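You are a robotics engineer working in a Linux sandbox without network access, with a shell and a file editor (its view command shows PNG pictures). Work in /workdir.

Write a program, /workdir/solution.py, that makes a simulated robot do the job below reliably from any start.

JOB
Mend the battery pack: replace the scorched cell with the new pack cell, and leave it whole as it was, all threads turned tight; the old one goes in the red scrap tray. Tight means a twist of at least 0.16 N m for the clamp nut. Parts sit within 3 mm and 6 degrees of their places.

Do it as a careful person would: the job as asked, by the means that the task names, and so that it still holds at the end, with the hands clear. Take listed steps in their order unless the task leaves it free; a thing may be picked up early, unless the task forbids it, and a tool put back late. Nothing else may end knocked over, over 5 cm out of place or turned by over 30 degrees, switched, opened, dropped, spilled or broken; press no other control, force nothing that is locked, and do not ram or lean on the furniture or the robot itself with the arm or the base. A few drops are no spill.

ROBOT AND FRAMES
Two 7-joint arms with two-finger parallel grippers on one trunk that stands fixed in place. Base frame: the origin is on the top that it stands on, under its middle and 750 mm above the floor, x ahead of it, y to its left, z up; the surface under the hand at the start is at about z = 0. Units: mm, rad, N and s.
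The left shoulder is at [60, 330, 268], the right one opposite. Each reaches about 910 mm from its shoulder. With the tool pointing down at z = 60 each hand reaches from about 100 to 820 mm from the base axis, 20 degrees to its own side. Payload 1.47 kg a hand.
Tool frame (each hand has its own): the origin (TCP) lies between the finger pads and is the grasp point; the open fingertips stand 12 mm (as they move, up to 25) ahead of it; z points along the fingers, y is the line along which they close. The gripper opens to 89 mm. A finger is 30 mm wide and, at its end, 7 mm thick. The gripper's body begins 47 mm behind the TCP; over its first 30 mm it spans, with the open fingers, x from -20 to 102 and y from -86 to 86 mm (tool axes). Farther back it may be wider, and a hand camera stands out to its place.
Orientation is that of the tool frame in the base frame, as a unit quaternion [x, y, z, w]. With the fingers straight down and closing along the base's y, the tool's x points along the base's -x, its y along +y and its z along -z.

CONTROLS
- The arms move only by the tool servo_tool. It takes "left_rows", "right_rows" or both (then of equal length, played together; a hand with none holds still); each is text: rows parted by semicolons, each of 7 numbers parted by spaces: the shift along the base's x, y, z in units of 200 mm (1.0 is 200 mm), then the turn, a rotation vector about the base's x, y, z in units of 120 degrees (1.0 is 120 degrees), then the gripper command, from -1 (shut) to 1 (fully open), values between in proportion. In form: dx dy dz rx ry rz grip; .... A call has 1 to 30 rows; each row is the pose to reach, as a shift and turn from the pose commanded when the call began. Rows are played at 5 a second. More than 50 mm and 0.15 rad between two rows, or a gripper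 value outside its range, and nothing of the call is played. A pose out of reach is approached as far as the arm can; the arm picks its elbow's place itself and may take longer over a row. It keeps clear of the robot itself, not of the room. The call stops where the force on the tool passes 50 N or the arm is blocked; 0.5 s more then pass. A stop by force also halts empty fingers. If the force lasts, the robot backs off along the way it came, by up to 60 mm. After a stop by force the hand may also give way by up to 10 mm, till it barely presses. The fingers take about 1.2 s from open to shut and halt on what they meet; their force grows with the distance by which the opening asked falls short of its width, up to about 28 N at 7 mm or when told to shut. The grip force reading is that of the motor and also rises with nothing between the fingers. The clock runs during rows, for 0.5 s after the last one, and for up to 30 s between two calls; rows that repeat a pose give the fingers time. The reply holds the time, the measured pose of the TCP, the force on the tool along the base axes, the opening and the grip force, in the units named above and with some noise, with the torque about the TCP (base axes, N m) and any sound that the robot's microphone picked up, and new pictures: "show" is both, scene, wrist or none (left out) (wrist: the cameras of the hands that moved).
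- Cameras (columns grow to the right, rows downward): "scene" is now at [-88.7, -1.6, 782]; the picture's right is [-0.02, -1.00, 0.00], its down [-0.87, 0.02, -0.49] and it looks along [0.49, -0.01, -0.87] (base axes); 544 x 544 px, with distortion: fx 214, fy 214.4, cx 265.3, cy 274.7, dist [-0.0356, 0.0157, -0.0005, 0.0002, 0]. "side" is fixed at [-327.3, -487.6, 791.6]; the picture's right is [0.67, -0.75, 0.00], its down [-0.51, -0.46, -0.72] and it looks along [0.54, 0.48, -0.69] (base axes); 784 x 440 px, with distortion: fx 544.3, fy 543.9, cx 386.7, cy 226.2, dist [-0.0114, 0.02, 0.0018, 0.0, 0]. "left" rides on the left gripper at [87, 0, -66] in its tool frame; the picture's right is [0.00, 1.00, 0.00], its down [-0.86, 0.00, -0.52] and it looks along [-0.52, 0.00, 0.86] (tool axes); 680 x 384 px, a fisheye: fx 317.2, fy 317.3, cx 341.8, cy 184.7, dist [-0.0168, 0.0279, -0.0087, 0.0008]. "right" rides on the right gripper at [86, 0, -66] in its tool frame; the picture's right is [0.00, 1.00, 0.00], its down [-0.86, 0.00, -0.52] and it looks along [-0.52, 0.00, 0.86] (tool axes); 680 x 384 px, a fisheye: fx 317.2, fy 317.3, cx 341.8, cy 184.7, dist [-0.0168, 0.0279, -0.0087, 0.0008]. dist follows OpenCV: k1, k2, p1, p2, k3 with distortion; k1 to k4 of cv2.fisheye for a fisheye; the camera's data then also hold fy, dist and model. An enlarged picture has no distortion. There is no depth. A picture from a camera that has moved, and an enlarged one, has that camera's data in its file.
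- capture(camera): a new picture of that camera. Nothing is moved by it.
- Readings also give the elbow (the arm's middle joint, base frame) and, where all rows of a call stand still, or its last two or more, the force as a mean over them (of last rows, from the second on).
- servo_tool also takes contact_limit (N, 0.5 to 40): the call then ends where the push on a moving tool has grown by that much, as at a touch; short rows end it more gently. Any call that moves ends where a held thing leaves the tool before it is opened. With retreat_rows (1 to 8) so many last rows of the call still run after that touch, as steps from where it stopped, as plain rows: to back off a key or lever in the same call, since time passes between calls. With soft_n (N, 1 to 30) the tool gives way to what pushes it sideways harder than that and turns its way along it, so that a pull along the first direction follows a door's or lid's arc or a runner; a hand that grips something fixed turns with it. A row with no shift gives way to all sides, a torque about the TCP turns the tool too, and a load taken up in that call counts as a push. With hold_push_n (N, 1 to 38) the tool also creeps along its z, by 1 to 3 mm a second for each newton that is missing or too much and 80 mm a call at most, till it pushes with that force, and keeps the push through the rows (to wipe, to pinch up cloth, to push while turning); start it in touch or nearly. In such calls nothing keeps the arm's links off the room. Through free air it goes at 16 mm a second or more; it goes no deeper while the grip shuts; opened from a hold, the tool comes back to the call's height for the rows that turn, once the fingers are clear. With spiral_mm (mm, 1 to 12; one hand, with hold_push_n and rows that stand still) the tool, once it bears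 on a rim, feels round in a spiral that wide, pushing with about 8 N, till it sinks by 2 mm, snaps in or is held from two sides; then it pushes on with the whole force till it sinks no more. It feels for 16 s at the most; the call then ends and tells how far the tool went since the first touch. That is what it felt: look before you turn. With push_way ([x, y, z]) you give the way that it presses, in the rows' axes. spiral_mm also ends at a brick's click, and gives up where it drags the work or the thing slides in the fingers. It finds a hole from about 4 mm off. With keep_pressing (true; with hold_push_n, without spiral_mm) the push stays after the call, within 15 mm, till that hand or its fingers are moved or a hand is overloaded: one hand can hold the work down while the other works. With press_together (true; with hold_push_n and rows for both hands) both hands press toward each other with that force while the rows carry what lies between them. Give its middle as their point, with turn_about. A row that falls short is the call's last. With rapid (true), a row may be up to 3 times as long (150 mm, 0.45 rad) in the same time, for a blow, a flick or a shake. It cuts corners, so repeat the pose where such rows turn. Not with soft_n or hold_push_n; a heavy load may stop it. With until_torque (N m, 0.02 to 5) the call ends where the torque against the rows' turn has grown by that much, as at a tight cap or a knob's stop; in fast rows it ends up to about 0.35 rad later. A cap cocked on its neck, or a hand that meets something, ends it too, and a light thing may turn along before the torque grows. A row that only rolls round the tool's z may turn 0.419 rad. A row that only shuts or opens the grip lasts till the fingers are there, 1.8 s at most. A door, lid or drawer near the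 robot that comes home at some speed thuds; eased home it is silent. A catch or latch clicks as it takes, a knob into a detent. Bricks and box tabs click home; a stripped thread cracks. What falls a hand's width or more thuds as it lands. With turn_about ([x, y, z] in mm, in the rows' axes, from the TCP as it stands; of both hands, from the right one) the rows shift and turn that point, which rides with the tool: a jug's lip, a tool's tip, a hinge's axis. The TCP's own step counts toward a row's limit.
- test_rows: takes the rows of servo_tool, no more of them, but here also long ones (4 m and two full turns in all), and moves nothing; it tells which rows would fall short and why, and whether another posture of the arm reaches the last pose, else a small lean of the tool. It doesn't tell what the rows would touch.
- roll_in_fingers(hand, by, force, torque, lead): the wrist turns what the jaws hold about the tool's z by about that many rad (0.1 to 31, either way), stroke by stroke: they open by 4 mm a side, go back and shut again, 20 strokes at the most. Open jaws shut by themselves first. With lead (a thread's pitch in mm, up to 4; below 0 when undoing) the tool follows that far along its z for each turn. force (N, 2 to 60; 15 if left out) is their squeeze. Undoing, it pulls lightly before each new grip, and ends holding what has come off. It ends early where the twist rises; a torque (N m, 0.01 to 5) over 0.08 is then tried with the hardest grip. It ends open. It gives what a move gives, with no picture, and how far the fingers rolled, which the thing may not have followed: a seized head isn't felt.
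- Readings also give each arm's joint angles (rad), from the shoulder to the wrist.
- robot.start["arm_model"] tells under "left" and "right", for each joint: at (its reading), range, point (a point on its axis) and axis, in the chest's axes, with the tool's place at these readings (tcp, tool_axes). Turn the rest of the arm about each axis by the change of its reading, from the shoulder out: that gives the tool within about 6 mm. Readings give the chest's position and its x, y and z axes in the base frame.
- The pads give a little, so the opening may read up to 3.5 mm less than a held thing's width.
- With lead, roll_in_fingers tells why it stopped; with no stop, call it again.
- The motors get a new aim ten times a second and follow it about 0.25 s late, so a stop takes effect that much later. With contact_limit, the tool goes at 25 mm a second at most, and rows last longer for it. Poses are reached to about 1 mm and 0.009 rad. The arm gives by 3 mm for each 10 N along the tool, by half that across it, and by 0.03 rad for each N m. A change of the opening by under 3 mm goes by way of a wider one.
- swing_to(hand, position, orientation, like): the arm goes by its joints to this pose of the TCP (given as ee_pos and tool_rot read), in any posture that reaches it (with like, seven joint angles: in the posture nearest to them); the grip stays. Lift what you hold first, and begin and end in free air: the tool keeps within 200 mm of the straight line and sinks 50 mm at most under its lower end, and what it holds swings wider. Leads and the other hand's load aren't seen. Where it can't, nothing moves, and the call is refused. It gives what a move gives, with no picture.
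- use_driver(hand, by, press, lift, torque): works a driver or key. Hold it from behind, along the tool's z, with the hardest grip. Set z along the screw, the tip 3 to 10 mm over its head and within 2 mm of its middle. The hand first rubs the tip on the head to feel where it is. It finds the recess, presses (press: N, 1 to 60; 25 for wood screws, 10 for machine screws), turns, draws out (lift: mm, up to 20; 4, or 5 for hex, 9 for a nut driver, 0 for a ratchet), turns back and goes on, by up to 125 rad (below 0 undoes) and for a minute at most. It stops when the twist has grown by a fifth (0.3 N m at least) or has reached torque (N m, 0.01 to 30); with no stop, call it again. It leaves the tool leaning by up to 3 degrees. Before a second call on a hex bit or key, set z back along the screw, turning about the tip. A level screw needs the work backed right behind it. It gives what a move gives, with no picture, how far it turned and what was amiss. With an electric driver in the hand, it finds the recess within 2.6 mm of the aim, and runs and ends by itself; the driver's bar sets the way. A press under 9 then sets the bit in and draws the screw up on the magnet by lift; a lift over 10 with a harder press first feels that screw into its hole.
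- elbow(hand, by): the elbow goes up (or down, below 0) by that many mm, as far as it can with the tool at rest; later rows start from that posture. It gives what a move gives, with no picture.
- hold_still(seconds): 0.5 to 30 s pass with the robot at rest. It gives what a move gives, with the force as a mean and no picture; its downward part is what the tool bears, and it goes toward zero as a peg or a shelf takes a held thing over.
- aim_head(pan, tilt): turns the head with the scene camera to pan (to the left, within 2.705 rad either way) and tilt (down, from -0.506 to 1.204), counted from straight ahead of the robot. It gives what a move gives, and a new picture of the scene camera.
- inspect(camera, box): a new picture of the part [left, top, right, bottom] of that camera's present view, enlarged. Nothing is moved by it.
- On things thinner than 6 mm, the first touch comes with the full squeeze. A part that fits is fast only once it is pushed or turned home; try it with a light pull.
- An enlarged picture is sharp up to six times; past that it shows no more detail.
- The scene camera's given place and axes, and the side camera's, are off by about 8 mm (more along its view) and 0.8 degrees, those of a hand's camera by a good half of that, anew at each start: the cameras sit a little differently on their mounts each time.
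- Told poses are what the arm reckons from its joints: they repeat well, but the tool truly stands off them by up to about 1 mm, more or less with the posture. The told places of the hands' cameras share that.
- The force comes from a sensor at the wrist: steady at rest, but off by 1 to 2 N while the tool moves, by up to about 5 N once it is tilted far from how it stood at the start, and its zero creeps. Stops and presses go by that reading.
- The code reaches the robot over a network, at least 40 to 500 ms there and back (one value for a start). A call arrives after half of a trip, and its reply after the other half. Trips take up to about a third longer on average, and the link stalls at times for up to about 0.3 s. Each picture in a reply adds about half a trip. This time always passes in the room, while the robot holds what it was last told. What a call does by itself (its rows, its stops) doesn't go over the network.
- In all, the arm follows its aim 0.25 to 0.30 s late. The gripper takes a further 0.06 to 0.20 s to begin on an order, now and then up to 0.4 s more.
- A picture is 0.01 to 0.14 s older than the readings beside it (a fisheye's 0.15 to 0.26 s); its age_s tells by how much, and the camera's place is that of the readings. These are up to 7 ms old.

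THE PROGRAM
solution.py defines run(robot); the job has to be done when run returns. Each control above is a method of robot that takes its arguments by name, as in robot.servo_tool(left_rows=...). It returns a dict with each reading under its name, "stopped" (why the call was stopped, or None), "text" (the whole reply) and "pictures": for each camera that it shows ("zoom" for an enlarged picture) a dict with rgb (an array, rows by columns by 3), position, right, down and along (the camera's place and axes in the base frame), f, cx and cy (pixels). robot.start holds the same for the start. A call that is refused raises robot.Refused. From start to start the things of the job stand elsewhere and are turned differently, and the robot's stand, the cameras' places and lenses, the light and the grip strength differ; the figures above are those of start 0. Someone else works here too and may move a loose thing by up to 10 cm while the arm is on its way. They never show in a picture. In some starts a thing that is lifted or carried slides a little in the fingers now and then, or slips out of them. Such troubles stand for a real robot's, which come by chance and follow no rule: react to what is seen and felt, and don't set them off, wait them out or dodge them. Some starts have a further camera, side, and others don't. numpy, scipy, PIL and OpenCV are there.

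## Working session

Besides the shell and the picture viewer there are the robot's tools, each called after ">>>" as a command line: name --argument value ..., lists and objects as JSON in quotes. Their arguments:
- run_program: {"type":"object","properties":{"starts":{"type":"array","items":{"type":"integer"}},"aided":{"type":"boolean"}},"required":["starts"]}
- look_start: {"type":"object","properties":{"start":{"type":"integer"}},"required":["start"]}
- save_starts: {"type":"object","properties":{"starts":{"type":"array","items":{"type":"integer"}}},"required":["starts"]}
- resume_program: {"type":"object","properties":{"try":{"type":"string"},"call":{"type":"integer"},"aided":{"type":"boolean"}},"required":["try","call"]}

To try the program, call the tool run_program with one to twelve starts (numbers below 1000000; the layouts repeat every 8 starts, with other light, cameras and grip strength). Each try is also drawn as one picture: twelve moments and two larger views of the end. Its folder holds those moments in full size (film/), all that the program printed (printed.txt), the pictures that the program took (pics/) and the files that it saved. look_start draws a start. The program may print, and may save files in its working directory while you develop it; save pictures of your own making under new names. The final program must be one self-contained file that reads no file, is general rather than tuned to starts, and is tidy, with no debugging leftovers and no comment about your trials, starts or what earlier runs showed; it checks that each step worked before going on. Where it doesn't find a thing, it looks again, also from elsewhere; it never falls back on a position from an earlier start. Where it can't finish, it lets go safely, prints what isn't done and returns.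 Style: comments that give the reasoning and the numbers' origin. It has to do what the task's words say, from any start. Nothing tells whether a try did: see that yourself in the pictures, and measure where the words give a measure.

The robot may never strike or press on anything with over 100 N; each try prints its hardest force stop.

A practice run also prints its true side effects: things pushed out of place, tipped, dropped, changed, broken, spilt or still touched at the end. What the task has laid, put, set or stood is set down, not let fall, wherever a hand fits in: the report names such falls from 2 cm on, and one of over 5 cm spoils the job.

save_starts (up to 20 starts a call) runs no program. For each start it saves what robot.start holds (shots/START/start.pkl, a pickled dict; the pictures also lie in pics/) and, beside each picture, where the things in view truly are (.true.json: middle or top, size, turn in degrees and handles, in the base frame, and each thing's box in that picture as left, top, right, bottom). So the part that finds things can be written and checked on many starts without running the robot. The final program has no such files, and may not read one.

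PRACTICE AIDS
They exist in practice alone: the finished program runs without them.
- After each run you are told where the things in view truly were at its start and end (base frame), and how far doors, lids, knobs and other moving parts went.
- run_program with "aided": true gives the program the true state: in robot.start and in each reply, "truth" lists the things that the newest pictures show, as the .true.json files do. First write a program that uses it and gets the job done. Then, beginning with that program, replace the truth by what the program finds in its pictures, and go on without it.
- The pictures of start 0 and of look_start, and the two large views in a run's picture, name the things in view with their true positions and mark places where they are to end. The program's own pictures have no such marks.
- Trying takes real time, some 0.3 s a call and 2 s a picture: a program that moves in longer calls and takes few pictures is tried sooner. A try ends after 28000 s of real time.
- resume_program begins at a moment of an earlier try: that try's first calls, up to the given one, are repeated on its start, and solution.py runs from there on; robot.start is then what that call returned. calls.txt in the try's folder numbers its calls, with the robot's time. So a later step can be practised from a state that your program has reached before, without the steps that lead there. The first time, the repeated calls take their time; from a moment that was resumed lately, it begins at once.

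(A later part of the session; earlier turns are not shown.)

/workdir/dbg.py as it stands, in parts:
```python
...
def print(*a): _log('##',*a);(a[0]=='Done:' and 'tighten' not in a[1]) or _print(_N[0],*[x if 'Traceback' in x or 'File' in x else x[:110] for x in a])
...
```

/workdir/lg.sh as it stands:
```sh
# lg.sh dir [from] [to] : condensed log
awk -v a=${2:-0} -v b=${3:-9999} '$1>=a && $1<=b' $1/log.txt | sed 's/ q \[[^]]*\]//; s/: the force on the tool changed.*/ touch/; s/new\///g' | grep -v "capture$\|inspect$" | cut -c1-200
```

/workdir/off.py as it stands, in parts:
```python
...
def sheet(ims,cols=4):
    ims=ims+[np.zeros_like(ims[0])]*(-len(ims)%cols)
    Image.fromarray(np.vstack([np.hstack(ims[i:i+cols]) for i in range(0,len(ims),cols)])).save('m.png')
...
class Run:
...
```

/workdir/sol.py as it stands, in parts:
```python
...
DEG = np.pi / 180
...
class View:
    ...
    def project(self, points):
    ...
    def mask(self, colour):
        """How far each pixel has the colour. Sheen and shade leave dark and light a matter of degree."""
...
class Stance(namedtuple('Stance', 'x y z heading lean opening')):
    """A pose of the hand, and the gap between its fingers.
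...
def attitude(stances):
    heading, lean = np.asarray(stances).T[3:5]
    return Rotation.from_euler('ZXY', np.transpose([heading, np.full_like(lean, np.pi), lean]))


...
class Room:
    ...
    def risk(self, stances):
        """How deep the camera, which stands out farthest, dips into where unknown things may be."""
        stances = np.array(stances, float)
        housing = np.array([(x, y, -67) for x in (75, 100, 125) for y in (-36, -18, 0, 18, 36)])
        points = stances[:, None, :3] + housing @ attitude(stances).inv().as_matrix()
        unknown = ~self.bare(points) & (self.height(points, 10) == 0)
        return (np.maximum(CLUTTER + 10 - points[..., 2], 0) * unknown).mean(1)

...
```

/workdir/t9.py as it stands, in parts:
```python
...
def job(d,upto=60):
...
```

>>> run_program --starts '[62,63,64,65,66,67,68,69]'

```text
start 62: the program ran to its end; ended at 1140 s after 613 calls; force stops 0; side effects: none; picture: runs/041_start62/film.png
truly, at the start (base frame, mm): battery pack base middle [131.0, 42.0, 59.0], turned -96.0 degrees; pack cell middle [135.0, 80.0, 42.0], turned -96.0 degrees; pack cell middle [132.0, 55.0, 42.0], turned -96.0 degrees; pack cell middle [224.0, 338.0, 37.0], turned -88.0 degrees; pack cell middle [127.0, 3.0, 42.0], turned -96.0 degrees; cell spacer middle [131.0, 42.0, 60.0], turned -96.0 degrees; protection board middle [131.0, 42.0, 94.0], turned -96.0 degrees; pack lid middle [131.0, 42.0, 102.0], turned -96.0 degrees; clamp nut middle [137.0, 105.0, 114.0], turned -96.0 degrees; clamp nut middle [124.0, -22.0, 114.0], turned -96.0 degrees; scorched cell middle [129.0, 29.0, 42.0], turned -96.0 degrees; red scrap tray top [200.0, -299.0, 4.0], turned -116.0 degrees; leaflet middle [547.0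, 445.0, 133.0], turned -90.0 degrees; leaflet middle [318.0, 15.0, 133.0], turned -90.0 degrees; dust blower middle [328.0, 335.0, 56.0], turned -85.0 degrees; green t-shirt middle [318.0, 535.0, 37.0], its own corners (two of the hem, then the upper outer ends) [[291.0, 504.0, 6.0], [302.0, 562.0, 5.0], [287.0, 624.0, 5.0], [356.0, 489.0, 5.0]], the middle of its top edge [331.0, 594.0, 41.0], 20% lying open
truly, at the end (base frame, mm): battery pack base middle [133.0, 38.0, 59.0], turned -97.0 degrees; pack cell middle [137.0, 77.0, 42.0], turned -97.0 degrees; pack cell middle [134.0, 51.0, 42.0], turned -97.0 degrees; pack cell middle [131.0, 25.0, 42.0], turned -50.0 degrees; pack cell middle [128.0, 0.0, 42.0], turned -97.0 degrees; cell spacer middle [133.0, 38.0, 60.0], turned -97.0 degrees; copper bus bar middle [132.0, 38.0, 78.0], turned -97.0 degrees; pressure pad middle [132.0, 38.0, 85.0], turned -97.0 degrees; protection board middle [132.0, 38.0, 94.0], turned -97.0 degrees; pack lid middle [132.0, 38.0, 102.0], turned -97.0 degrees; clamp nut middle [140.0, 102.0, 114.0], turned -21.0 degrees; clamp nut middle [125.0, -25.0, 114.0], turned 84.0 degrees; scorched cell middle [199.0, -300.0, 37.0], turned -157.0 degrees; red scrap tray top [200.0, -299.0, 4.0], turned -116.0 degrees; dust blower middle [328.0, 335.0, 56.0], turned -85.0 degrees; leaflet middle [547.0, 445.0, 133.0], turned -90.0 degrees
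610 Done: tightening the nuts

start 63: the program ran to its end; ended at 612 s after 370 calls; force stops 0; side effects: none; picture: runs/041_start63/film.png
truly, at the start (base frame, mm): battery pack base middle [125.0, 14.0, 59.0], turned -82.0 degrees; pack cell middle [120.0, 52.0, 42.0], turned -82.0 degrees; pack cell middle [123.0, 27.0, 42.0], turned -82.0 degrees; pack cell middle [170.0, 324.0, 37.0], turned -109.0 degrees; pack cell middle [130.0, -25.0, 42.0], turned -82.0 degrees; cell spacer middle [125.0, 14.0, 60.0], turned -82.0 degrees; copper bus bar middle [125.0, 14.0, 78.0], turned -82.0 degrees; pressure pad middle [125.0, 14.0, 85.0], turned -82.0 degrees; protection board middle [125.0, 14.0, 94.0], turned -82.0 degrees; pack lid middle [125.0, 14.0, 102.0], turned -82.0 degrees; clamp nut middle [117.0, 77.0, 114.0], turned -82.0 degrees; clamp nut middle [133.0, -50.0, 114.0], turned -82.0 degrees; scorched cell middle [127.0, 1.0, 42.0], turned -82.0 degrees; red scrap tray top [223.0, -371.0, 4.0], turned -105.0 degrees; leaflet middle [318.0, 15.0, 133.0], turned -90.0 degrees; folded t-shirt middle [540.0, 98.0, 31.0], turned 1.0 degrees
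truly, at the end (base frame, mm): battery pack base middle [125.0, 13.0, 59.0], turned -82.0 degrees; pack cell middle [120.0, 52.0, 43.0], turned -82.0 degrees; pack cell middle [123.0, 26.0, 43.0], turned -82.0 degrees; pack cell middle [309.0, 377.0, 9.0], turned 107.0 degrees; pack cell middle [130.0, -25.0, 43.0], turned -82.0 degrees; cell spacer middle [125.0, 13.0, 60.0], turned -82.0 degrees; copper bus bar middle [312.0, -365.0, 3.0], turned -90.0 degrees; pressure pad middle [372.0, -329.0, 4.0], turned -90.0 degrees; protection board middle [433.0, -534.0, 6.0], turned 90.0 degrees; pack lid middle [508.0, -546.0, 5.0], turned 90.0 degrees; clamp nut middle [228.0, -511.0, 8.0], turned 91.0 degrees; clamp nut middle [289.0, -474.0, 8.0], turned 91.0 degrees; scorched cell middle [222.0, -372.0, 37.0], turned 166.0 degrees; red scrap tray top [223.0, -371.0, 4.0], turned -105.0 degrees; dust blower middle [328.0, 335.0, 56.0], turned -85.0 degrees; leaflet middle [547.0, 445.0, 133.0], turned -90.0 degrees
280 Trying again: the new cell did not come to stand where it should
286 Trying again: the new cell slipped out of the fingers
367 Giving up: the new cell is nowhere to be seen
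367 Not done: fitting the new cell; fitting the bus bar; fitting the pressure pad; fitting the protection board; fitting the

start 64: the program ran to its end; ended at 1267 s after 632 calls; force stops 0; side effects: none; picture: runs/041_start64/film.png
truly, at the start (base frame, mm): battery pack base middle [125.0, 43.0, 59.0], turned -83.0 degrees; pack cell middle [121.0, 81.0, 42.0], turned -83.0 degrees; pack cell middle [124.0, 56.0, 42.0], turned -83.0 degrees; pack cell middle [221.0, 313.0, 37.0], turned -66.0 degrees; pack cell middle [130.0, 4.0, 42.0], turned -83.0 degrees; cell spacer middle [125.0, 43.0, 60.0], turned -83.0 degrees; copper bus bar middle [125.0, 43.0, 78.0], turned -83.0 degrees; pressure pad middle [125.0, 43.0, 85.0], turned -83.0 degrees; protection board middle [125.0, 43.0, 94.0], turned -83.0 degrees; pack lid middle [125.0, 43.0, 102.0], turned -83.0 degrees; clamp nut middle [118.0, 106.0, 114.0], turned -83.0 degrees; clamp nut middle [133.0, -21.0, 114.0], turned -83.0 degrees; scorched cell middle [127.0, 30.0, 42.0], turned -83.0 degrees; red scrap tray top [200.0, -357.0, 4.0], turned -75.0 degrees; leaflet middle [319.0, 2.0, 133.0], turned -90.0 degrees; dust blower middle [328.0, 335.0, 56.0], turned -85.0 degrees
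truly, at the end (base frame, mm): battery pack base middle [119.0, 34.0, 59.0], turned -88.0 degrees; pack cell middle [118.0, 73.0, 42.0], turned -88.0 degrees; pack cell middle [119.0, 47.0, 42.0], turned -88.0 degrees; pack cell middle [120.0, 20.0, 42.0], turned 14.0 degrees; pack cell middle [120.0, -5.0, 42.0], turned -88.0 degrees; cell spacer middle [119.0, 34.0, 60.0], turned -88.0 degrees; copper bus bar middle [119.0, 34.0, 78.0], turned -88.0 degrees; pressure pad middle [119.0, 34.0, 85.0], turned -88.0 degrees; protection board middle [119.0, 34.0, 94.0], turned -88.0 degrees; pack lid middle [119.0, 34.0, 102.0], turned -88.0 degrees; clamp nut middle [118.0, 98.0, 114.0], turned -20.0 degrees; clamp nut middle [121.0, -30.0, 114.0], turned -19.0 degrees; scorched cell middle [200.0, -357.0, 37.0], turned 169.0 degrees; red scrap tray top [200.0, -357.0, 4.0], turned -75.0 degrees; dust blower middle [328.0, 335.0, 56.0], turned -85.0 degrees; leaflet middle [547.0, 445.0, 133.0], turned -90.0 degrees
629 Done: tightening the nuts

start 65: the program ran to its end; ended at 707 s after 339 calls; force stops 2, the hardest at 61 N; side effects: none; picture: runs/041_start65/film.png
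truly, at the start (base frame, mm): battery pack base middle [131.0, 45.0, 59.0], turned -83.0 degrees; pack cell middle [126.0, 83.0, 42.0], turned -83.0 degrees; pack cell middle [129.0, 58.0, 42.0], turned -83.0 degrees; pack cell middle [170.0, 326.0, 37.0], turned -86.0 degrees; pack cell middle [136.0, 6.0, 42.0], turned -83.0 degrees; cell spacer middle [131.0, 45.0, 60.0], turned -83.0 degrees; copper bus bar middle [131.0, 45.0, 78.0], turned -83.0 degrees; pressure pad middle [131.0, 45.0, 85.0], turned -83.0 degrees; protection board middle [131.0, 45.0, 94.0], turned -83.0 degrees; pack lid middle [131.0, 45.0, 102.0], turned -83.0 degrees; clamp nut middle [123.0, 108.0, 114.0], turned -83.0 degrees; clamp nut middle [139.0, -19.0, 114.0], turned -83.0 degrees; scorched cell middle [132.0, 32.0, 42.0], turned -83.0 degrees; red scrap tray top [189.0, -347.0, 4.0], turned -124.0 degrees; leaflet middle [318.0, 15.0, 133.0], turned -90.0 degrees; dust blower middle [328.0, 335.0, 56.0], turned -85.0 degrees
truly, at the end (base frame, mm): battery pack base middle [131.0, 47.0, 59.0], turned -84.0 degrees; pack cell middle [127.0, 86.0, 43.0], turned -84.0 degrees; pack cell middle [130.0, 60.0, 43.0], turned -84.0 degrees; pack cell middle [385.0, 273.0, 9.0], turned -23.0 degrees; pack cell middle [135.0, 8.0, 43.0], turned -84.0 degrees; cell spacer middle [131.0, 47.0, 60.0], turned -84.0 degrees; copper bus bar middle [299.0, -364.0, 3.0], turned -90.0 degrees; pressure pad middle [360.0, -330.0, 4.0], turned -90.0 degrees; protection board middle [430.0, -541.0, 6.0], turned 90.0 degrees; pack lid middle [504.0, -546.0, 5.0], turned 90.0 degrees; clamp nut middle [227.0, -511.0, 8.0], turned 101.0 degrees; clamp nut middle [288.0, -476.0, 8.0], turned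 43.0 degrees; scorched cell middle [189.0, -348.0, 37.0], turned 172.0 degrees; red scrap tray top [189.0, -347.0, 4.0], turned -124.0 degrees; dust blower middle [328.0, 335.0, 56.0], turned -85.0 degrees; leaflet middle [554.0, 446.0, 133.0], turned -90.0 degrees
160 Trying again: the protection board slipped out of the fingers
309 Trying again: the new cell did not come to stand where it should
314 Trying again: the left arm did not get where it was sent
319 Trying again: the left arm did not get where it was sent
326 Trying again: the new cell did not come to stand where it should
331 Trying again: the left arm did not get where it was sent
331 Giving up: it did not work in 5 attempts
331 Not done: fitting the new cell; fitting the bus bar; fitting the pressure pad; fitting the protection board; fitting the

start 66: the program ran to its end; ended at 1152 s after 605 calls; force stops 0; side effects: none; picture: runs/041_start66/film.png
truly, at the start (base frame, mm): battery pack base middle [139.0, 31.0, 59.0], turned -95.0 degrees; pack cell middle [142.0, 70.0, 42.0], turned -95.0 degrees; pack cell middle [140.0, 44.0, 42.0], turned -95.0 degrees; pack cell middle [200.0, 304.0, 37.0], turned -57.0 degrees; pack cell middle [135.0, -8.0, 42.0], turned -95.0 degrees; cell spacer middle [139.0, 31.0, 60.0], turned -95.0 degrees; copper bus bar middle [139.0, 31.0, 78.0], turned -95.0 degrees; pressure pad middle [139.0, 31.0, 85.0], turned -95.0 degrees; protection board middle [139.0, 31.0, 94.0], turned -95.0 degrees; pack lid middle [139.0, 31.0, 102.0], turned -95.0 degrees; clamp nut middle [145.0, 95.0, 114.0], turned -95.0 degrees; clamp nut middle [133.0, -33.0, 114.0], turned -95.0 degrees; scorched cell middle [137.0, 18.0, 42.0], turned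 -95.0 degrees; red scrap tray top [210.0, -329.0, 4.0], turned -106.0 degrees; dust blower middle [328.0, 335.0, 56.0], turned -85.0 degrees; leaflet middle [318.0, 15.0, 133.0], turned -90.0 degrees
truly, at the end (base frame, mm): battery pack base middle [139.0, 35.0, 59.0], turned -95.0 degrees; pack cell middle [142.0, 74.0, 42.0], turned -95.0 degrees; pack cell middle [140.0, 48.0, 42.0], turned -95.0 degrees; pack cell middle [139.0, 22.0, 42.0], turned -136.0 degrees; pack cell middle [136.0, -3.0, 42.0], turned -95.0 degrees; cell spacer middle [140.0, 35.0, 60.0], turned -95.0 degrees; copper bus bar middle [139.0, 35.0, 78.0], turned -95.0 degrees; pressure pad middle [139.0, 35.0, 85.0], turned -95.0 degrees; protection board middle [139.0, 35.0, 94.0], turned -95.0 degrees; pack lid middle [139.0, 35.0, 102.0], turned -95.0 degrees; clamp nut middle [145.0, 99.0, 114.0], turned 1.0 degrees; clamp nut middle [134.0, -29.0, 114.0], turned 84.0 degrees; scorched cell middle [209.0, -330.0, 37.0], turned -180.0 degrees; red scrap tray top [210.0, -329.0, 4.0], turned -106.0 degrees; dust blower middle [328.0, 335.0, 56.0], turned -85.0 degrees; leaflet middle [547.0, 445.0, 133.0], turned -90.0 degrees
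602 Done: tightening the nuts

start 67: the program ran to its end; ended at 956 s after 440 calls; force stops 0; side effects: none; picture: runs/041_start67/film.png
truly, at the start (base frame, mm): battery pack base middle [108.0, -10.0, 59.0], turned -89.0 degrees; pack cell middle [107.0, 29.0, 42.0], turned -89.0 degrees; pack cell middle [108.0, 3.0, 42.0], turned -89.0 degrees; pack cell middle [201.0, 337.0, 37.0], turned -112.0 degrees; pack cell middle [109.0, -49.0, 42.0], turned -89.0 degrees; cell spacer middle [108.0, -10.0, 60.0], turned -89.0 degrees; copper bus bar middle [108.0, -10.0, 78.0], turned -89.0 degrees; pressure pad middle [108.0, -10.0, 85.0], turned -89.0 degrees; protection board middle [108.0, -10.0, 94.0], turned -89.0 degrees; pack lid middle [108.0, -10.0, 102.0], turned -89.0 degrees; clamp nut middle [106.0, 54.0, 114.0], turned -89.0 degrees; clamp nut middle [110.0, -74.0, 114.0], turned -89.0 degrees; scorched cell middle [108.0, -23.0, 42.0], turned -89.0 degrees; red scrap tray top [204.0, -347.0, 4.0], turned -64.0 degrees; cloth tray middle [543.0, -255.0, 11.0], turned -90.0 degrees; leaflet middle [301.0, -9.0, 133.0], turned -89.0 degrees
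truly, at the end (base frame, mm): battery pack base middle [102.0, -10.0, 59.0], turned -91.0 degrees; pack cell middle [103.0, 30.0, 43.0], turned -91.0 degrees; pack cell middle [102.0, 3.0, 43.0], turned -90.0 degrees; pack cell middle [103.0, -23.0, 43.0], turned -168.0 degrees; pack cell middle [102.0, -48.0, 43.0], turned -89.0 degrees; cell spacer middle [102.0, -9.0, 60.0], turned -90.0 degrees; copper bus bar middle [102.0, -9.0, 78.0], turned -91.0 degrees; pressure pad middle [102.0, -9.0, 85.0], turned -91.0 degrees; protection board middle [103.0, -10.0, 95.0], turned -91.0 degrees; pack lid middle [160.0, -66.0, 20.0], turned -108.0 degrees; clamp nut middle [228.0, -510.0, 8.0], turned 83.0 degrees; clamp nut middle [516.0, -476.0, 8.0], turned -102.0 degrees; scorched cell middle [203.0, -347.0, 37.0], turned -178.0 degrees; red scrap tray top [204.0, -347.0, 4.0], turned -64.0 degrees; dust blower middle [328.0, 335.0, 56.0], turned -85.0 degrees; leaflet middle [547.0, 445.0, 133.0], turned -90.0 degrees
390 Trying again: the lid slipped out of the fingers
408 Trying again: the fingers met something on their way down
418 Trying again: the fingers met something on their way down
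428 Trying again: the fingers met something on their way down
437 Trying again: the fingers met something on their way down
437 Giving up: it did not work in 5 attempts
437 Not done: fitting the lid; screwing on the right nut; screwing on the left nut; tightening the nuts

start 68: the program ran to its end; ended at 1217 s after 626 calls; force stops 0; side effects: none; picture: runs/041_start68/film.png
truly, at the start (base frame, mm): battery pack base middle [136.0, 47.0, 59.0], turned -99.0 degrees; pack cell middle [142.0, 86.0, 42.0], turned -99.0 degrees; pack cell middle [138.0, 60.0, 42.0], turned -99.0 degrees; pack cell middle [219.0, 300.0, 37.0], turned -82.0 degrees; pack cell middle [130.0, 9.0, 42.0], turned -99.0 degrees; cell spacer middle [136.0, 47.0, 60.0], turned -99.0 degrees; copper bus bar middle [136.0, 47.0, 78.0], turned -99.0 degrees; pressure pad middle [136.0, 47.0, 85.0], turned -99.0 degrees; protection board middle [136.0, 47.0, 94.0], turned -99.0 degrees; pack lid middle [136.0, 47.0, 102.0], turned -99.0 degrees; clamp nut middle [146.0, 110.0, 114.0], turned -99.0 degrees; clamp nut middle [126.0, -16.0, 114.0], turned -99.0 degrees; scorched cell middle [134.0, 34.0, 42.0], turned -99.0 degrees; red scrap tray top [183.0, -311.0, 4.0], turned -97.0 degrees; dust blower middle [328.0, 335.0, 56.0], turned -85.0 degrees; leaflet middle [318.0, 15.0, 133.0], turned -90.0 degrees
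truly, at the end (base frame, mm): battery pack base middle [137.0, 46.0, 59.0], turned -99.0 degrees; pack cell middle [143.0, 84.0, 42.0], turned -99.0 degrees; pack cell middle [139.0, 59.0, 42.0], turned -99.0 degrees; pack cell middle [135.0, 32.0, 42.0], turned -20.0 degrees; pack cell middle [130.0, 7.0, 42.0], turned -99.0 degrees; cell spacer middle [136.0, 45.0, 60.0], turned -99.0 degrees; copper bus bar middle [137.0, 46.0, 78.0], turned -99.0 degrees; pressure pad middle [137.0, 46.0, 85.0], turned -99.0 degrees; protection board middle [136.0, 46.0, 94.0], turned -99.0 degrees; pack lid middle [137.0, 46.0, 102.0], turned -99.0 degrees; clamp nut middle [147.0, 109.0, 114.0], turned 14.0 degrees; clamp nut middle [126.0, -17.0, 114.0], turned 69.0 degrees; scorched cell middle [183.0, -311.0, 37.0], turned -169.0 degrees; red scrap tray top [183.0, -311.0, 4.0], turned -97.0 degrees; dust blower middle [328.0, 335.0, 56.0], turned -85.0 degrees; leaflet middle [547.0, 445.0, 133.0], turned -90.0 degrees
223 Trying again: the scorched cell slipped out of the fingers
623 Done: tightening the nuts

start 69: the program ran to its end; ended at 1140 s after 634 calls; force stops 0; side effects: none; picture: runs/041_start69/film.png
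truly, at the start (base frame, mm): battery pack base middle [143.0, 35.0, 59.0], turned -93.0 degrees; pack cell middle [145.0, 74.0, 42.0], turned -93.0 degrees; pack cell middle [144.0, 48.0, 42.0], turned -93.0 degrees; pack cell middle [225.0, 306.0, 37.0], turned -77.0 degrees; pack cell middle [141.0, -4.0, 42.0], turned -93.0 degrees; cell spacer middle [143.0, 35.0, 60.0], turned -93.0 degrees; copper bus bar middle [143.0, 35.0, 78.0], turned -93.0 degrees; pressure pad middle [143.0, 35.0, 85.0], turned -93.0 degrees; protection board middle [143.0, 35.0, 94.0], turned -93.0 degrees; pack lid middle [143.0, 35.0, 102.0], turned -93.0 degrees; clamp nut middle [146.0, 99.0, 114.0], turned -93.0 degrees; clamp nut middle [140.0, -29.0, 114.0], turned -93.0 degrees; scorched cell middle [143.0, 22.0, 42.0], turned -93.0 degrees; red scrap tray top [225.0, -331.0, 4.0], turned -59.0 degrees; leaflet middle [318.0, 15.0, 133.0], turned -90.0 degrees; dust blower middle [328.0, 335.0, 56.0], turned -85.0 degrees
truly, at the end (base frame, mm): battery pack base middle [145.0, 35.0, 59.0], turned -93.0 degrees; pack cell middle [147.0, 74.0, 42.0], turned -93.0 degrees; pack cell middle [145.0, 48.0, 42.0], turned -93.0 degrees; pack cell middle [144.0, 22.0, 42.0], turned -16.0 degrees; pack cell middle [142.0, -3.0, 42.0], turned -93.0 degrees; cell spacer middle [145.0, 35.0, 60.0], turned -94.0 degrees; copper bus bar middle [145.0, 36.0, 78.0], turned -94.0 degrees; pressure pad middle [144.0, 35.0, 85.0], turned -94.0 degrees; protection board middle [144.0, 35.0, 94.0], turned -94.0 degrees; pack lid middle [144.0, 35.0, 102.0], turned -94.0 degrees; clamp nut middle [149.0, 99.0, 114.0], turned -31.0 degrees; clamp nut middle [141.0, -29.0, 114.0], turned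 53.0 degrees; scorched cell middle [225.0, -332.0, 37.0], turned 180.0 degrees; red scrap tray top [225.0, -331.0, 4.0], turned -59.0 degrees; dust blower middle [328.0, 335.0, 56.0], turned -85.0 degrees; leaflet middle [547.0, 445.0, 133.0], turned -90.0 degrees
631 Done: tightening the nuts
```

```bash
cd /workdir; bash lg.sh runs/041_start63 250 288 | cut -c1-190; echo; bash lg.sh runs/041_start65 286 339 | cut -c1-190
```

```text
251 t506 SIGHT new cell [168.4 325.2 65. 0. 0. ] 0.75 0.79 0.71 0.75 
252 t506 install/fetch/pick_up/plan_grip/leads_to/reaches test_rows left hand would fall short: row 5 (row 5: the arm would meet the robot's body; short by 32.0 mm and 0.0 rad; n
253 t506 install/fetch/pick_up/plan_grip/leads_to/reaches test_rows left hand would fall short: row 5 (row 5: the arm would meet the robot's body; short by 34.0 mm and 0.0 rad; n
254 t506 install/fetch/pick_up/plan_grip/leads_to/reaches test_rows left hand would fall short: row 5 (row 5: the arm would meet the robot's body; short by 32.0 mm and 0.0 rad; n
255 t506 install/fetch/pick_up/plan_grip/leads_to/reaches test_rows left hand would fall short: row 5 (row 5: the arm would meet the robot's body; short by 34.0 mm and 0.0 rad; n
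256 t506 install/fetch/pick_up/plan_grip/leads_to/reaches test_rows left hand would fall short: row 5 (row 5: the arm would meet the robot's body; short by 25.0 mm and 0.0 rad; n
257 t506 install/fetch/pick_up/plan_grip/leads_to/reaches test_rows left hand would fall short: row 5 (row 5: the arm would meet the robot's body; short by 33.0 mm and 0.0 rad; n
258 t506 install/fetch/pick_up/plan_grip/leads_to/reaches test_rows left hand would fall short: row 5 (row 5: the arm would meet the robot's body; short by 25.0 mm and 0.0 rad; n
259 t506 install/fetch/pick_up/plan_grip/leads_to/reaches test_rows left hand would fall short: row 5 (row 5: the arm would meet the robot's body; short by 5.0 mm and 0.0 rad; no
260 t506 install/fetch/pick_up/plan_grip/leads_to/reaches test_rows left hand would fall short: row 5 (row 5: the arm would meet the robot's body; short by 38.0 mm and 0.0 rad; n
261 t506 install/fetch/pick_up/plan_grip/leads_to/reaches test_rows left hand would fall short: row 5 (row 5: the arm would meet the robot's body; short by 33.0 mm and 0.0 rad; n
262 t506 install/fetch/pick_up/plan_grip/leads_to/reaches test_rows left hand would fall short: row 5 (row 5: the arm would meet the robot's body; short by 5.0 mm and 0.0 rad; no
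263 t506 install/fetch/pick_up/plan_grip/leads_to/reaches test_rows left hand would fall short: row 5 (row 5: the arm would meet the robot's body; short by 28.0 mm and 0.0 rad; n
264 t506 install/fetch/pick_up/plan_grip/leads_to/reaches test_rows left hand would fall short: row 5 (row 5: the arm would meet the robot's body; short by 28.0 mm and 0.0 rad; n
265 t506 install/fetch/pick_up/plan_grip/leads_to/reaches test_rows every row is in reach
266 t511 install/fetch/pick_up/travel l [179.9 322.3 113.5] f [-0.4 -0.1 -0.2] tq -0.03 w 32.0 g 0.0  
269 t511 SIGHT new cell [169.1 324.8 69. 0. 0. ] 0.60 0.56 0.52 0.40 0.54 0.58 0.54 0.46 
270 t513 install/fetch/pick_up/take/reach_down/travel l [180.3 321.7 107.6] f [-0.2 -0.2 0. ] tq -0.04 w 32.0 g 0.1  
271 t515 install/fetch/pick_up/take/reach_down/settle l [180.4 321.7 107.6] f [-0.2 -0.2 0.1] tq -0.04 w 32.0 g 0.0  
272 t517 install/fetch/pick_up/take/reach_down/feel l [180.8 321.7 82.4] f [0.2 0. 0.3] tq -0.01 w 32.0 g 0.1  
273 t518 install/fetch/pick_up/take/grasp/set_opening l [180.8 321.6 82.5] f [-0.1 -0.2 0. ] tq -0.04 w 18.4 g 28.1  
274 t520 install/fetch/pick_up/take/lift_load/lift_out l [180.6 321.9 84.7] f [-0.1 -0.3 -0.1] tq -0.04 w 18.4 g 28.0  
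275 t521 install/fetch/pick_up/take/lift_load/lift_out l [180.6 321.6 87.5] f [-0.5 0.3 -0. ] tq 0.0 w 18.4 g 27.9  
276 t524 install/fetch/pick_up/take/lift_load/lift_out l [180.4 322. 117. ] f [-0.3 0.1 -0.2] tq -0.02 w 18.4 g 27.8  
276 t524 ROUTE [180. 322. 206. -15. -40.] [234. 350. 206. -53. -40.] [288. 378. 206. -90. -40.]
277 t524 install/fetch/park/parking_place/<genexpr>/leads_to/reaches test_rows every row is in reach
277 t524 ROUTE [180. 322. 206. -15. -40.] [234. 350. 206. -53. -40.] [288. 378. 206. -90. -40.]
278 t528 install/fetch/park/set_down/travel l [287.7 377.4 113.6] f [-0.3 -0.6 -0.4] tq -0.02 w 18.4 g 27.9  
279 t529 install/fetch/park/set_down l [287.6 377.5 102.9] f [ 0.3 -0.1 0. ] tq 0.03 w 18.4 g 27.5  
280 t532 install/fetch/park/set_down/feel l [288.1 377.7 88. ] f [ 0. -0.1 0.5] tq 0.0 w 18.4 g 28.2 stopped in row 10 (left hand) touch
280 t532 ## Trying again: the new cell did not come to stand where it should
281 t533 back_off/lift_load/lift_out l [288.3 377.5 89.9] f [-0.1 -0.2 -0.4] tq -0.03 w 18.4 g 27.5  
282 t535 back_off/lift_load/lift_out l [288.2 377.6 93.4] f [ 0.1 -0.1 -0.6] tq 0.02 w 18.4 g 28.2  
283 t539 back_off/lift_load/lift_out l [288. 378. 208.4] f [-0. -0.4 -0.5] tq 0.0 w 18.4 g 27.8  
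283 t539 ROUTE [288. 378. 208. -90. -40.] [318. 378. 206. -90. -40.] [348. 378. 206. -90. -40.]
284 t539 back_off/park/parking_place/<genexpr>/leads_to/reaches test_rows every row is in reach
284 t539 ROUTE [288. 378. 208. -90. -40.] [318. 378. 206. -90. -40.] [348. 378. 206. -90. -40.]
285 t542 back_off/park/set_down/travel l [347.5 377.7 113.6] f [0.3 0.2 0.2] tq 0.02 w 17.3 g 0.1  ['the left wrist leant on something, up to 10 N']
286 t543 back_off/park/set_down l [347.5 377.9 103.8] f [-0.1 0.1 0.5] tq -0.01 w 0.0 g 21.4 stopped in row 1 (left hand): the held thing left the tool; the commanded pose is now the measure
286 t543 ## Trying again: the new cell slipped out of the fingers
287 t544 back_off/set_opening l [347.6 377.9 103.8] f [ 0. -0.1 0.4] tq -0.01 w 7.9 g 0.1  
288 t546 back_off l [347.4 378.6 144.3] f [0.2 0. 0.1] tq 0.01 w 7.9 g 0.1  

286 t606 install/fetch/pick_up/plan_grip/leads_to/reaches test_rows left hand would fall short: row 5 (row 5: the arm would meet the robot's body; short by 23.0 mm and 0.0 rad; n
287 t606 install/fetch/pick_up/plan_grip/leads_to/reaches test_rows left hand would fall short: row 5 (row 5: the arm would meet the robot's body; short by 29.0 mm and 0.0 rad; n
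288 t606 install/fetch/pick_up/plan_grip/leads_to/reaches test_rows left hand would fall short: row 5 (row 5: the arm would meet the robot's body; short by 34.0 mm and 0.0 rad; n
289 t606 install/fetch/pick_up/plan_grip/leads_to/reaches test_rows left hand would fall short: row 5 (row 5: the arm would meet the robot's body; short by 29.0 mm and 0.0 rad; n
290 t606 install/fetch/pick_up/plan_grip/leads_to/reaches test_rows left hand would fall short: row 5 (row 5: the arm would meet the robot's body; short by 14.0 mm and 0.0 rad; n
291 t606 install/fetch/pick_up/plan_grip/leads_to/reaches test_rows left hand would fall short: row 5 (row 5: the arm would meet the robot's body; short by 24.0 mm and 0.0 rad; n
292 t606 install/fetch/pick_up/plan_grip/leads_to/reaches test_rows left hand would fall short: row 5 (row 5: the arm would meet the robot's body; short by 24.0 mm and 0.0 rad; n
293 t606 install/fetch/pick_up/plan_grip/leads_to/reaches test_rows every row is in reach
294 t616 install/fetch/pick_up/travel l [179.5 322.5 118.7] f [-0.3 0.2 1.2] tq -0.01 w 31.9 g 0.0  
297 t616 SIGHT new cell [169.8 325.4 69. 0. 0. ] 0.52 0.50 0.52 0.52 0.54 0.52 0.54 0.52 
298 t620 install/fetch/pick_up/take/reach_down/travel l [180.5 322.6 108.4] f [-0.1 0.3 0.5] tq 0.03 w 31.9 g 0.1  
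299 t621 install/fetch/pick_up/take/reach_down/settle l [180.6 322.5 108.5] f [-0.1 0.4 0.6] tq 0.03 w 31.9 g 0.1  
300 t623 install/fetch/pick_up/take/reach_down/settle l [180.9 322.1 108.1] f [0. 0.4 0.7] tq 0.02 w 31.9 g 0.0  
301 t625 install/fetch/pick_up/take/reach_down/feel l [180.8 322.2 82.4] f [-0.1 0.3 0.8] tq 0.01 w 31.9 g 0.0  
302 t627 install/fetch/pick_up/take/grasp/set_opening l [180.8 322.2 82.6] f [-0.1 0.1 0.6] tq 0.0 w 18.2 g 27.8  
303 t629 install/fetch/pick_up/take/lift_load/lift_out l [180.6 322. 84.5] f [-0.3 0.5 0.1] tq 0.02 w 18.2 g 27.6  
304 t630 install/fetch/pick_up/take/lift_load/lift_out l [180.7 322.1 87.8] f [-0.2 0.2 0. ] tq 0.0 w 18.2 g 27.7  
305 t633 install/fetch/pick_up/take/lift_load/lift_out l [180.5 322. 117.4] f [-0.1 0.6 0.2] tq 0.06 w 18.2 g 27.0  
305 t633 ROUTE [181. 322. 207. -15. -40.] [234. 350. 207. -53. -40.] [288. 379. 207. -90. -40.]
306 t633 install/fetch/park/parking_place/<genexpr>/leads_to/reaches test_rows every row is in reach
306 t633 ROUTE [181. 322. 207. -15. -40.] [234. 350. 207. -53. -40.] [288. 379. 207. -90. -40.]
307 t638 install/fetch/park/set_down/travel l [287.2 378.3 113.9] f [-0.3 0. -0.1] tq -0.06 w 18.2 g 27.9  
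308 t639 install/fetch/park/set_down l [287.6 378. 103.8] f [-0.2 0.2 0.3] tq -0.04 w 18.2 g 27.9  
309 t642 install/fetch/park/set_down/feel l [288.1 378. 88.5] f [-0.4 0.1 1. ] tq -0.05 w 18.2 g 28.3 stopped in row 10 (left hand) touch
309 t642 ## Trying again: the new cell did not come to stand where it should
310 t644 back_off/lift_load/lift_out l [287.6 378.2 90.4] f [-0.3 0.4 0.1] tq -0.05 w 18.2 g 28.0  
311 t645 back_off/lift_load/lift_out l [287.5 378.2 93.5] f [-0.2 0.4 -0.2] tq -0.03 w 18.2 g 28.0  
312 t650 back_off/lift_load/lift_out l [287.3 378.1 208.6] f [-0.6 0.4 0.3] tq -0.06 w 18.2 g 28.2  
312 t650 ROUTE [288. 378. 209. -90. -40.] [318. 378. 207. -90. -40.] [348. 379. 207. -90. -40.]
313 t650 back_off/park/parking_place/<genexpr>/leads_to/reaches test_rows every row is in reach
313 t650 ROUTE [288. 378. 209. -90. -40.] [318. 378. 207. -90. -40.] [348. 379. 207. -90. -40.]
314 t653 back_off/park/set_down/travel l [349.4 378.6 128.7] f [-0.1 0.7 0.4] tq -0.04 w 18.2 g 27.6 stopped in row 7 (left hand): the arm was blocked; the commanded pose is now the measured
314 t653 ## Trying again: the left arm did not get where it was sent
315 t655 back_off/lift_load/lift_out l [348.4 378.5 130.4] f [-0.5 0.3 0.1] tq -0.06 w 18.2 g 27.9  ['stops so far: 1']
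316 t656 back_off/lift_load/lift_out l [348.6 378.7 133.5] f [-0.6 0.4 -0.1] tq -0.06 w 18.2 g 28.3  ['stops so far: 1']
317 t660 back_off/lift_load/lift_out l [348.1 378.9 208.1] f [-0.4 0.4 0.1] tq -0.07 w 18.2 g 28.1  ['stops so far: 1']
318 t660 back_off/park/parking_place/<genexpr>/leads_to/reaches test_rows every row is in reach
319 t663 back_off/park/set_down/travel l [347.1 379.3 124.2] f [0.1 0. 0.2] tq 0.0 w 18.2 g 28.0 stopped in row 6 (left hand): the arm was blocked; the commanded pose is now the measured one
319 t663 ## Trying again: the left arm did not get where it was sent
320 t665 back_off/lift_load/lift_out l [347.4 379.1 126.5] f [-0.4 0.2 -0. ] tq -0.06 w 18.2 g 27.9  ['stops so far: 2']
321 t666 back_off/lift_load/lift_out l [347.4 379.1 129.2] f [-0.6 0.5 -0.1] tq -0.06 w 18.2 g 28.5  ['stops so far: 2']
322 t670 back_off/lift_load/lift_out l [347.6 379.3 208.4] f [-0.3 0.6 0.1] tq -0.02 w 18.2 g 28.1  ['stops so far: 2']
323 t670 back_off/park/parking_place/<genexpr>/leads_to/reaches test_rows every row is in reach
324 t673 back_off/park/set_down/travel l [347.4 378.3 113.4] f [-0.1 0.2 -0.4] tq -0.09 w 18.2 g 28.0  ['the left wrist leant on something, up to 4 N', 'stops so far: 2']
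325 t674 back_off/park/set_down l [348. 379.1 103.5] f [-0.2 0.5 0.1] tq -0.03 w 18.2 g 27.8  ['stops so far: 2']
326 t677 back_off/park/set_down/feel l [347.8 378.3 88.2] f [-0.6 0.3 1.7] tq -0.08 w 18.2 g 27.7 stopped in row 10 (left hand) touch
326 t677 ## Trying again: the new cell did not come to stand where it should
327 t678 back_off/lift_load/lift_out l [347.9 378.3 90.2] f [-0.3 0.6 0.2] tq -0.05 w 18.2 g 28.0  ['stops so far: 2']
328 t680 back_off/lift_load/lift_out l [347.6 378.2 93.3] f [-0.5 0. 0. ] tq -0.04 w 18.2 g 28.1  ['stops so far: 2']
329 t685 back_off/lift_load/lift_out l [348. 378.4 208.5] f [-0.5 0.4 0.1] tq -0.06 w 18.2 g 27.7  ['stops so far: 2']
329 t685 ROUTE [348. 378. 209. -90. -40.] [378. 348. 207. -45. -40.] [407. 318. 207. 0. -40.]
330 t685 back_off/park/parking_place/<genexpr>/leads_to/reaches test_rows every row is in reach
330 t685 ROUTE [348. 378. 209. -90. -40.] [378. 348. 207. -45. -40.] [407. 318. 207. 0. -40.]
331 t691 back_off/park/set_down/travel l [410.4 316.5 133.2] f [-4.2 0.6 5.1] tq 0.1 w 18.2 g 27.8 stopped in row 19 (left hand): the force on the tool passed its limit at 58 N (the readings
331 t691 ## Trying again: the left arm did not get where it was sent
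331 t691 ## Giving up: it did not work in 5 attempts
331 t691 ## Not done: fitting the new cell; fitting the bus bar; fitting the pressure pad; fitting the protection board; fitting the lid; screwing on the right nut; screwing on the left nut;
332 t692 finish/back_off/lift_load/lift_out l [410.9 316.9 135.3] f [-2.7 0.3 0.9] tq 0.06 w 18.2 g 27.6  ['stops so far: 3, the hardest at 58 N']
333 t694 finish/back_off/lift_load/lift_out l [410.6 316.9 138.2] f [-1.9 0.3 0.3] tq 0.0 w 18.2 g 28.2  ['stops so far: 3, the hardest at 58 N']
334 t698 finish/back_off/lift_load/lift_out l [411.1 316.2 209.8] f [-0.2 0.6 0.2] tq 0.06 w 18.2 g 27.7  ['stops so far: 3, the hardest at 58 N']
335 t698 finish/back_off/park/parking_place/<genexpr>/leads_to/reaches test_rows every row is in reach
336 t701 finish/back_off/park/set_down/travel l [411.1 316.3 133.5] f [-25.4 0.8 47.4] tq 0.06 w 18.2 g 27.6 stopped in row 7 (left hand): the force on the tool passed its limit at 61 N (the
337 t702 finish/feel l [410.7 316.1 133.1] f [-3.3 0. 1.7] tq 0.0 w 18.2 g 28.3 stopped in row 2 (left hand) touch
338 t704 finish/release/set_opening l [410.4 316.3 133.5] f [-3.4 0.2 2.5] tq 0.0 w 25.8 g 0.0  ['stops so far: 4, the hardest at 61 N']
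338 t704 ROUTE [411. 316. 157. 0. -30.] [370. 323. 267. 0. -15.] [330. 330. 400. 0. 0.]
339 t707 finish/travel l [329.8 329.7 399.9] f [-0.6 0.2 1.1] tq -0.01 w 60.0 g 0.1  ['stops so far: 4, the hardest at 61 N']
```

```bash
cd /workdir; ls runs/041_start65/film; cat > t21.py <<'EOF'
from off import *
r=Run('runs/041_start65');l=[l for l in r.log if l.endswith('survey/look capture')][0]
a=np.array(Image.open(r.file[int(l.split()[0])]).convert('RGB'));b=np.array(Image.open(sorted(glob.glob('runs/041_start65/film/*'))[-1]).convert('RGB'));print(a.shape,b.shape)
a=cv2.resize(a,(1020,576));b=cv2.resize(b,(1020,int(b.shape[0]*1020/b.shape[1])))
Image.fromarray(np.vstack([a,b])).save('m.png')
EOF
python3 t21.py; grep -h "install/fetch/pick_up/take/grasp" runs/0{29,30,39,41}_*/log.txt | grep " l \[" | cut -c1-110
```

```text
00_0s.png
01_26s.png
02_60s.png
03_99s.png
04_132s.png
05_177s.png
06_225s.png
07_292s.png
08_363s.png
09_475s.png
10_592s.png
11_707s.png
(384, 680, 3) (400, 640, 3)
293 t559 install/fetch/pick_up/take/grasp/set_opening l [220.5 301.4 82.1] f [ 0.3 -0.5 -0. ] tq -0.02 w 18.3 
247 t533 install/fetch/pick_up/take/grasp/set_opening l [226.4 306.4 81.8] f [ 0.3 0.3 -0.1] tq 0.01 w 18.5 g 
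282 t542 install/fetch/pick_up/take/grasp/set_opening l [221.6 313.5 82.2] f [-0.2 0.1 0.1] tq 0.01 w 18.4 g 2
391 t812 install/fetch/pick_up/take/grasp/set_opening l [202.8 303.2 82.9] f [-0.8 0.1 1. ] tq 0.01 w 18.5 g 2
254 t509 install/fetch/pick_up/take/grasp/set_opening l [225.7 339. 81.6] f [-0.2 0.9 0.3] tq 0.05 w 18.4 g 27
273 t518 install/fetch/pick_up/take/grasp/set_opening l [180.8 321.6 82.5] f [-0.1 -0.2 0. ] tq -0.04 w 18.4 g
259 t554 install/fetch/pick_up/take/grasp/set_opening l [219.6 312.4 81.8] f [0.6 0.4 0.9] tq -0.01 w 18.0 g 2
302 t627 install/fetch/pick_up/take/grasp/set_opening l [180.8 322.2 82.6] f [-0.1 0.1 0.6] tq 0.0 w 18.2 g 27
257 t519 install/fetch/pick_up/take/grasp/set_opening l [201.3 302.4 82.9] f [-0.7 -0.2 0.4] tq -0.02 w 18.4 g
262 t592 install/fetch/pick_up/take/grasp/set_opening l [202.2 334.7 83.6] f [0.4 0.1 1.1] tq 0.03 w 18.2 g 28
274 t564 install/fetch/pick_up/take/grasp/set_opening l [219.7 299.1 81.8] f [0.1 0. 0.1] tq 0.02 w 18.3 g 28.
258 t504 install/fetch/pick_up/take/grasp/set_opening l [224.4 306.9 81.7] f [0.1 0.5 0.3] tq 0.02 w 18.4 g 27
```

View /workdir/m.png

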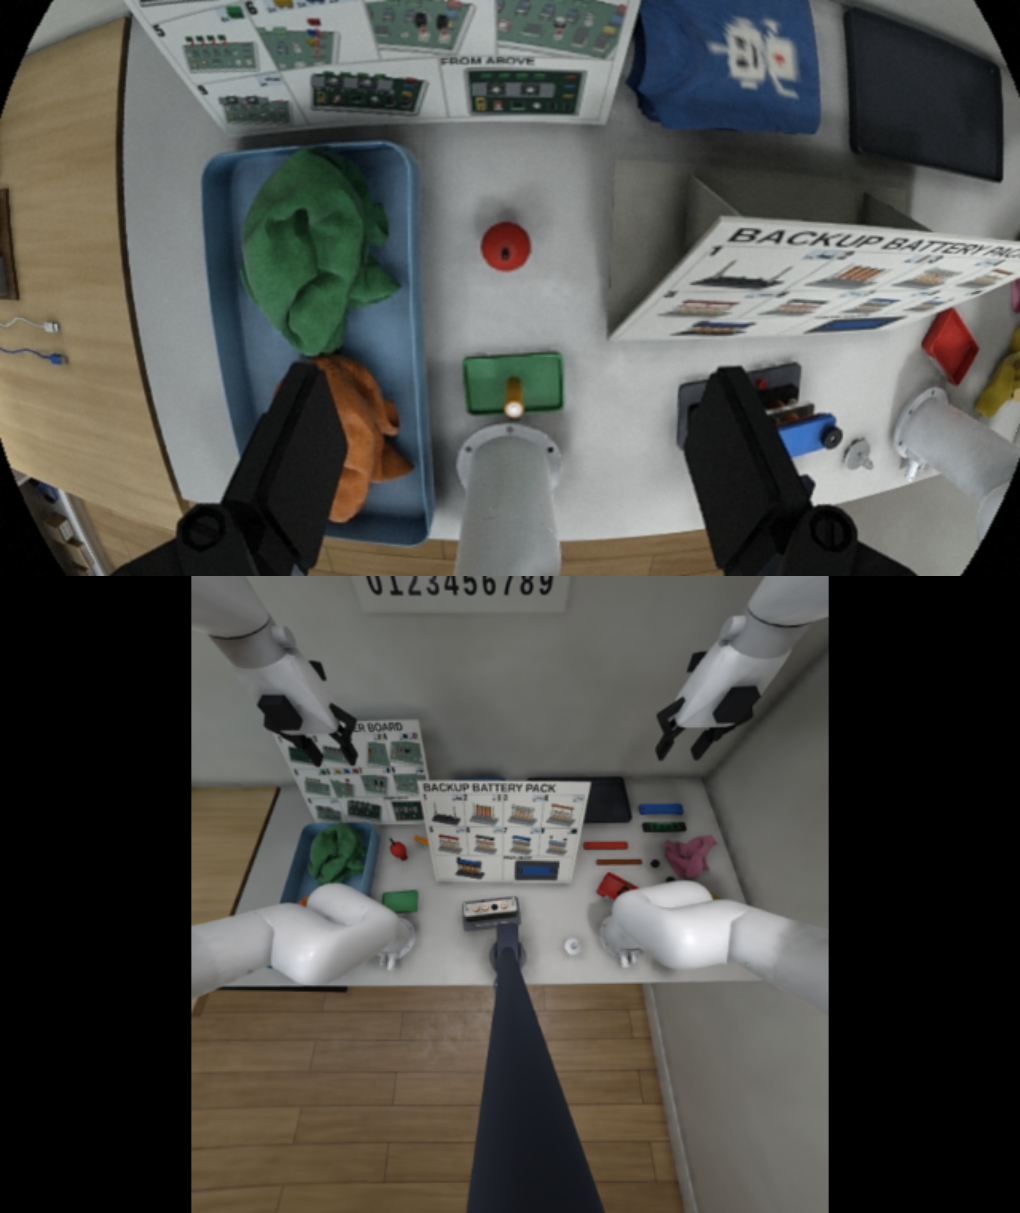

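```bash
cd /workdir; cat > t21.py <<'EOF'
from t9 import *
r,j=job('runs/041_start65',300);a=j.arm=j.arms[0]
v=j.room.surveys['left'];im=(np.clip(v.rgb/1.3,0,1)*255).astype(np.uint8);m=v.mask('table')>0.5;im2=im.copy();im2[~m]=(255,0,255)
for s in (Stance(407,318,86,0,-40*DEG,0),Stance(288,378,86,-np.pi/2,-40*DEG,0)):
    print(j.room.risk([s]))
    housing = np.array([(x, y, -67) for x in (75, 100, 125) for y in (-36, -18, 0, 18, 36)])
    p=s.point+attitude(s).apply(housing);print(p[[0,-1]])
    for q in v.project(p*[1,1,0]): cv2.circle(im2,tuple(q.astype(int)),1,(0,255,0),-1)
b=np.array(Image.open(sorted(glob.glob('runs/041_start67/film/*'))[-1]).convert('RGB'))
r=Run('runs/041_start67');ks=[k for k in r.calls if k>390 and 'zoom' not in r.file[k]];print(ks)
sheet([im,im2]+[np.array(Image.open(r.file[k]).convert('RGB')) for k in (ks[0],ks[3])],2)
EOF
python3 t21.py; bash lg.sh runs/041_start67 386 420 | cut -c1-170
```

```text
[0.]
[[507.52 354.    89.12]
 [545.82 282.    56.98]]
[0.]
[[324.   277.48  89.12]
 [252.   239.18  56.98]]
[394, 402, 412, 422, 432]
386 t870 install/fetch/pick_up/take/grasp/set_opening r [ 444.5 -533.9 26.7] f [ 1. 0.1 -0. ] tq -0.03 w 39.9 g 27.1  
387 t871 install/fetch/pick_up/take/lift_load/lift_out r [ 444.3 -533.9 28.3] f [ 0.9 0.1 -0.8] tq -0.01 w 39.9 g 27.0  
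388 t873 install/fetch/pick_up/take/lift_load/lift_out r [ 444.3 -534. 30.9] f [ 0.9 0.1 -0.8] tq -0.02 w 39.9 g 27.4  
389 t875 install/fetch/pick_up/take/lift_load/lift_out r [ 444.1 -533.8 61.3] f [ 1. 0.1 -0.9] tq -0.01 w 39.9 g 27.7  
389 t875 ROUTE [ 444. -534. 180. -90. 0.] [ 245. -391. 180. 1. 0.] [105. -8. 180. 92. 0.]
390 t882 install/insert/bring_over/travel r [117.5 -40.1 181. ] f [0.9 0.4 0. ] tq -0.01 w 7.2 g 1.6 stopped in row 30 (right hand): the held thing left the tool; the com
390 t882 ## Trying again: the lid slipped out of the fingers
391 t884 back_off/set_opening r [118. -40.5 180.6] f [ 1. 0. -0.3] tq -0.02 w 14.8 g 0.0  
392 t886 back_off r [117.6 -40.7 220. ] f [ 0.9 0. -0.5] tq -0.02 w 14.8 g 0.1  
393 t888 look_for/locate/lookouts/travel r [117.7 -40.7 253.8] f [ 0.8 0.1 -0.3] tq -0.02 w 55.5 g 0.1  
398 t888 SIGHT lid 0 0.31 0.40 0.15 0.14 0.13 0
400 t888 SIGHT lid [159.2 -63.3 44.1 71.9 -0.3] 0.25 0.61 0.58 0.58 0.50 
400 t888 ROUTE [118. -40. 254. 84. 0.] [139. -52. 194. 78. 0.] [159. -63. 153. 72. 0.]
401 t895 look_for/locate/travel r [159.5 -64.1 133. ] f [ 1. 0.2 -0.4] tq -0.01 w 30.0 g 0.1  
403 t895 SIGHT lid 0 0.08 0.09 0.04 0.05 0.05 0.04 0.00 0.00 0
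404 t895 SIGHT lid [160.5 -63.8 40. 71.9 0. ] 0.74 0.76 0.45 0.76 0.52 
405 t900 look_for/lay_flat/reach_down/travel r [160. -64.5 85.6] f [ 1.1 0. -0.4] tq -0.01 w 39.9 g 0.1  
406 t901 look_for/lay_flat/reach_down/settle r [160.1 -64.5 85.6] f [ 1. 0. -0.4] tq -0.01 w 39.9 g 0.0  
407 t903 look_for/lay_flat/reach_down/settle r [161. -63.4 85.5] f [ 0.9 0. -0.5] tq -0.02 w 39.9 g 0.1  
408 t905 look_for/lay_flat/reach_down/feel r [161.7 -63.7 80.1] f [1.4 0.2 0.2] tq -0.01 w 39.9 g 0.0 stopped in row 4 (right hand) touch
408 t905 ## Trying again: the fingers met something on their way down
409 t906 back_off/set_opening r [161.4 -63.9 80.6] f [ 4.5 -0.6 0.8] tq 0.0 w 47.5 g 0.1  
410 t908 back_off r [160.6 -64.1 119.7] f [ 0.8 0. -0.4] tq -0.01 w 47.9 g 0.0  
411 t910 look_for/locate/lookouts/travel r [159.4 -64.1 130.2] f [ 1. 0. -0.6] tq -0.02 w 30.0 g 0.1  
413 t910 SIGHT lid 0 0.08 0.08 0.04 0.08 0.05 0.00 0.00 0.00 0
414 t910 SIGHT lid [160.5 -63.8 40. 71.8 0. ] 0.75 0.77 0.42 0.52 0.67 
415 t915 look_for/lay_flat/reach_down/travel r [159. -64.1 85.9] f [ 1. 0.1 -0.3] tq -0.01 w 39.9 g 0.1  
416 t916 look_for/lay_flat/reach_down/settle r [159. -64.1 85.9] f [ 0.9 0.1 -0.3] tq 0.0 w 39.9 g 0.1  
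417 t918 look_for/lay_flat/reach_down/settle r [161.5 -64. 85.5] f [ 0.8 0. -0.4] tq -0.01 w 39.9 g 0.1  
418 t920 look_for/lay_flat/reach_down/feel r [162. -63.4 75.8] f [1.2 0.1 0. ] tq -0.01 w 39.9 g 0.1 stopped in row 6 (right hand) touch
418 t920 ## Trying again: the fingers met something on their way down
419 t921 back_off/set_opening r [162.2 -63.6 76.2] f [ 4.5 -0.6 1.1] tq 0.02 w 47.5 g 0.1  
420 t923 back_off r [161.4 -63.7 116. ] f [ 0.9 -0.1 -0.5] tq -0.02 w 47.9 g 0.1  
```

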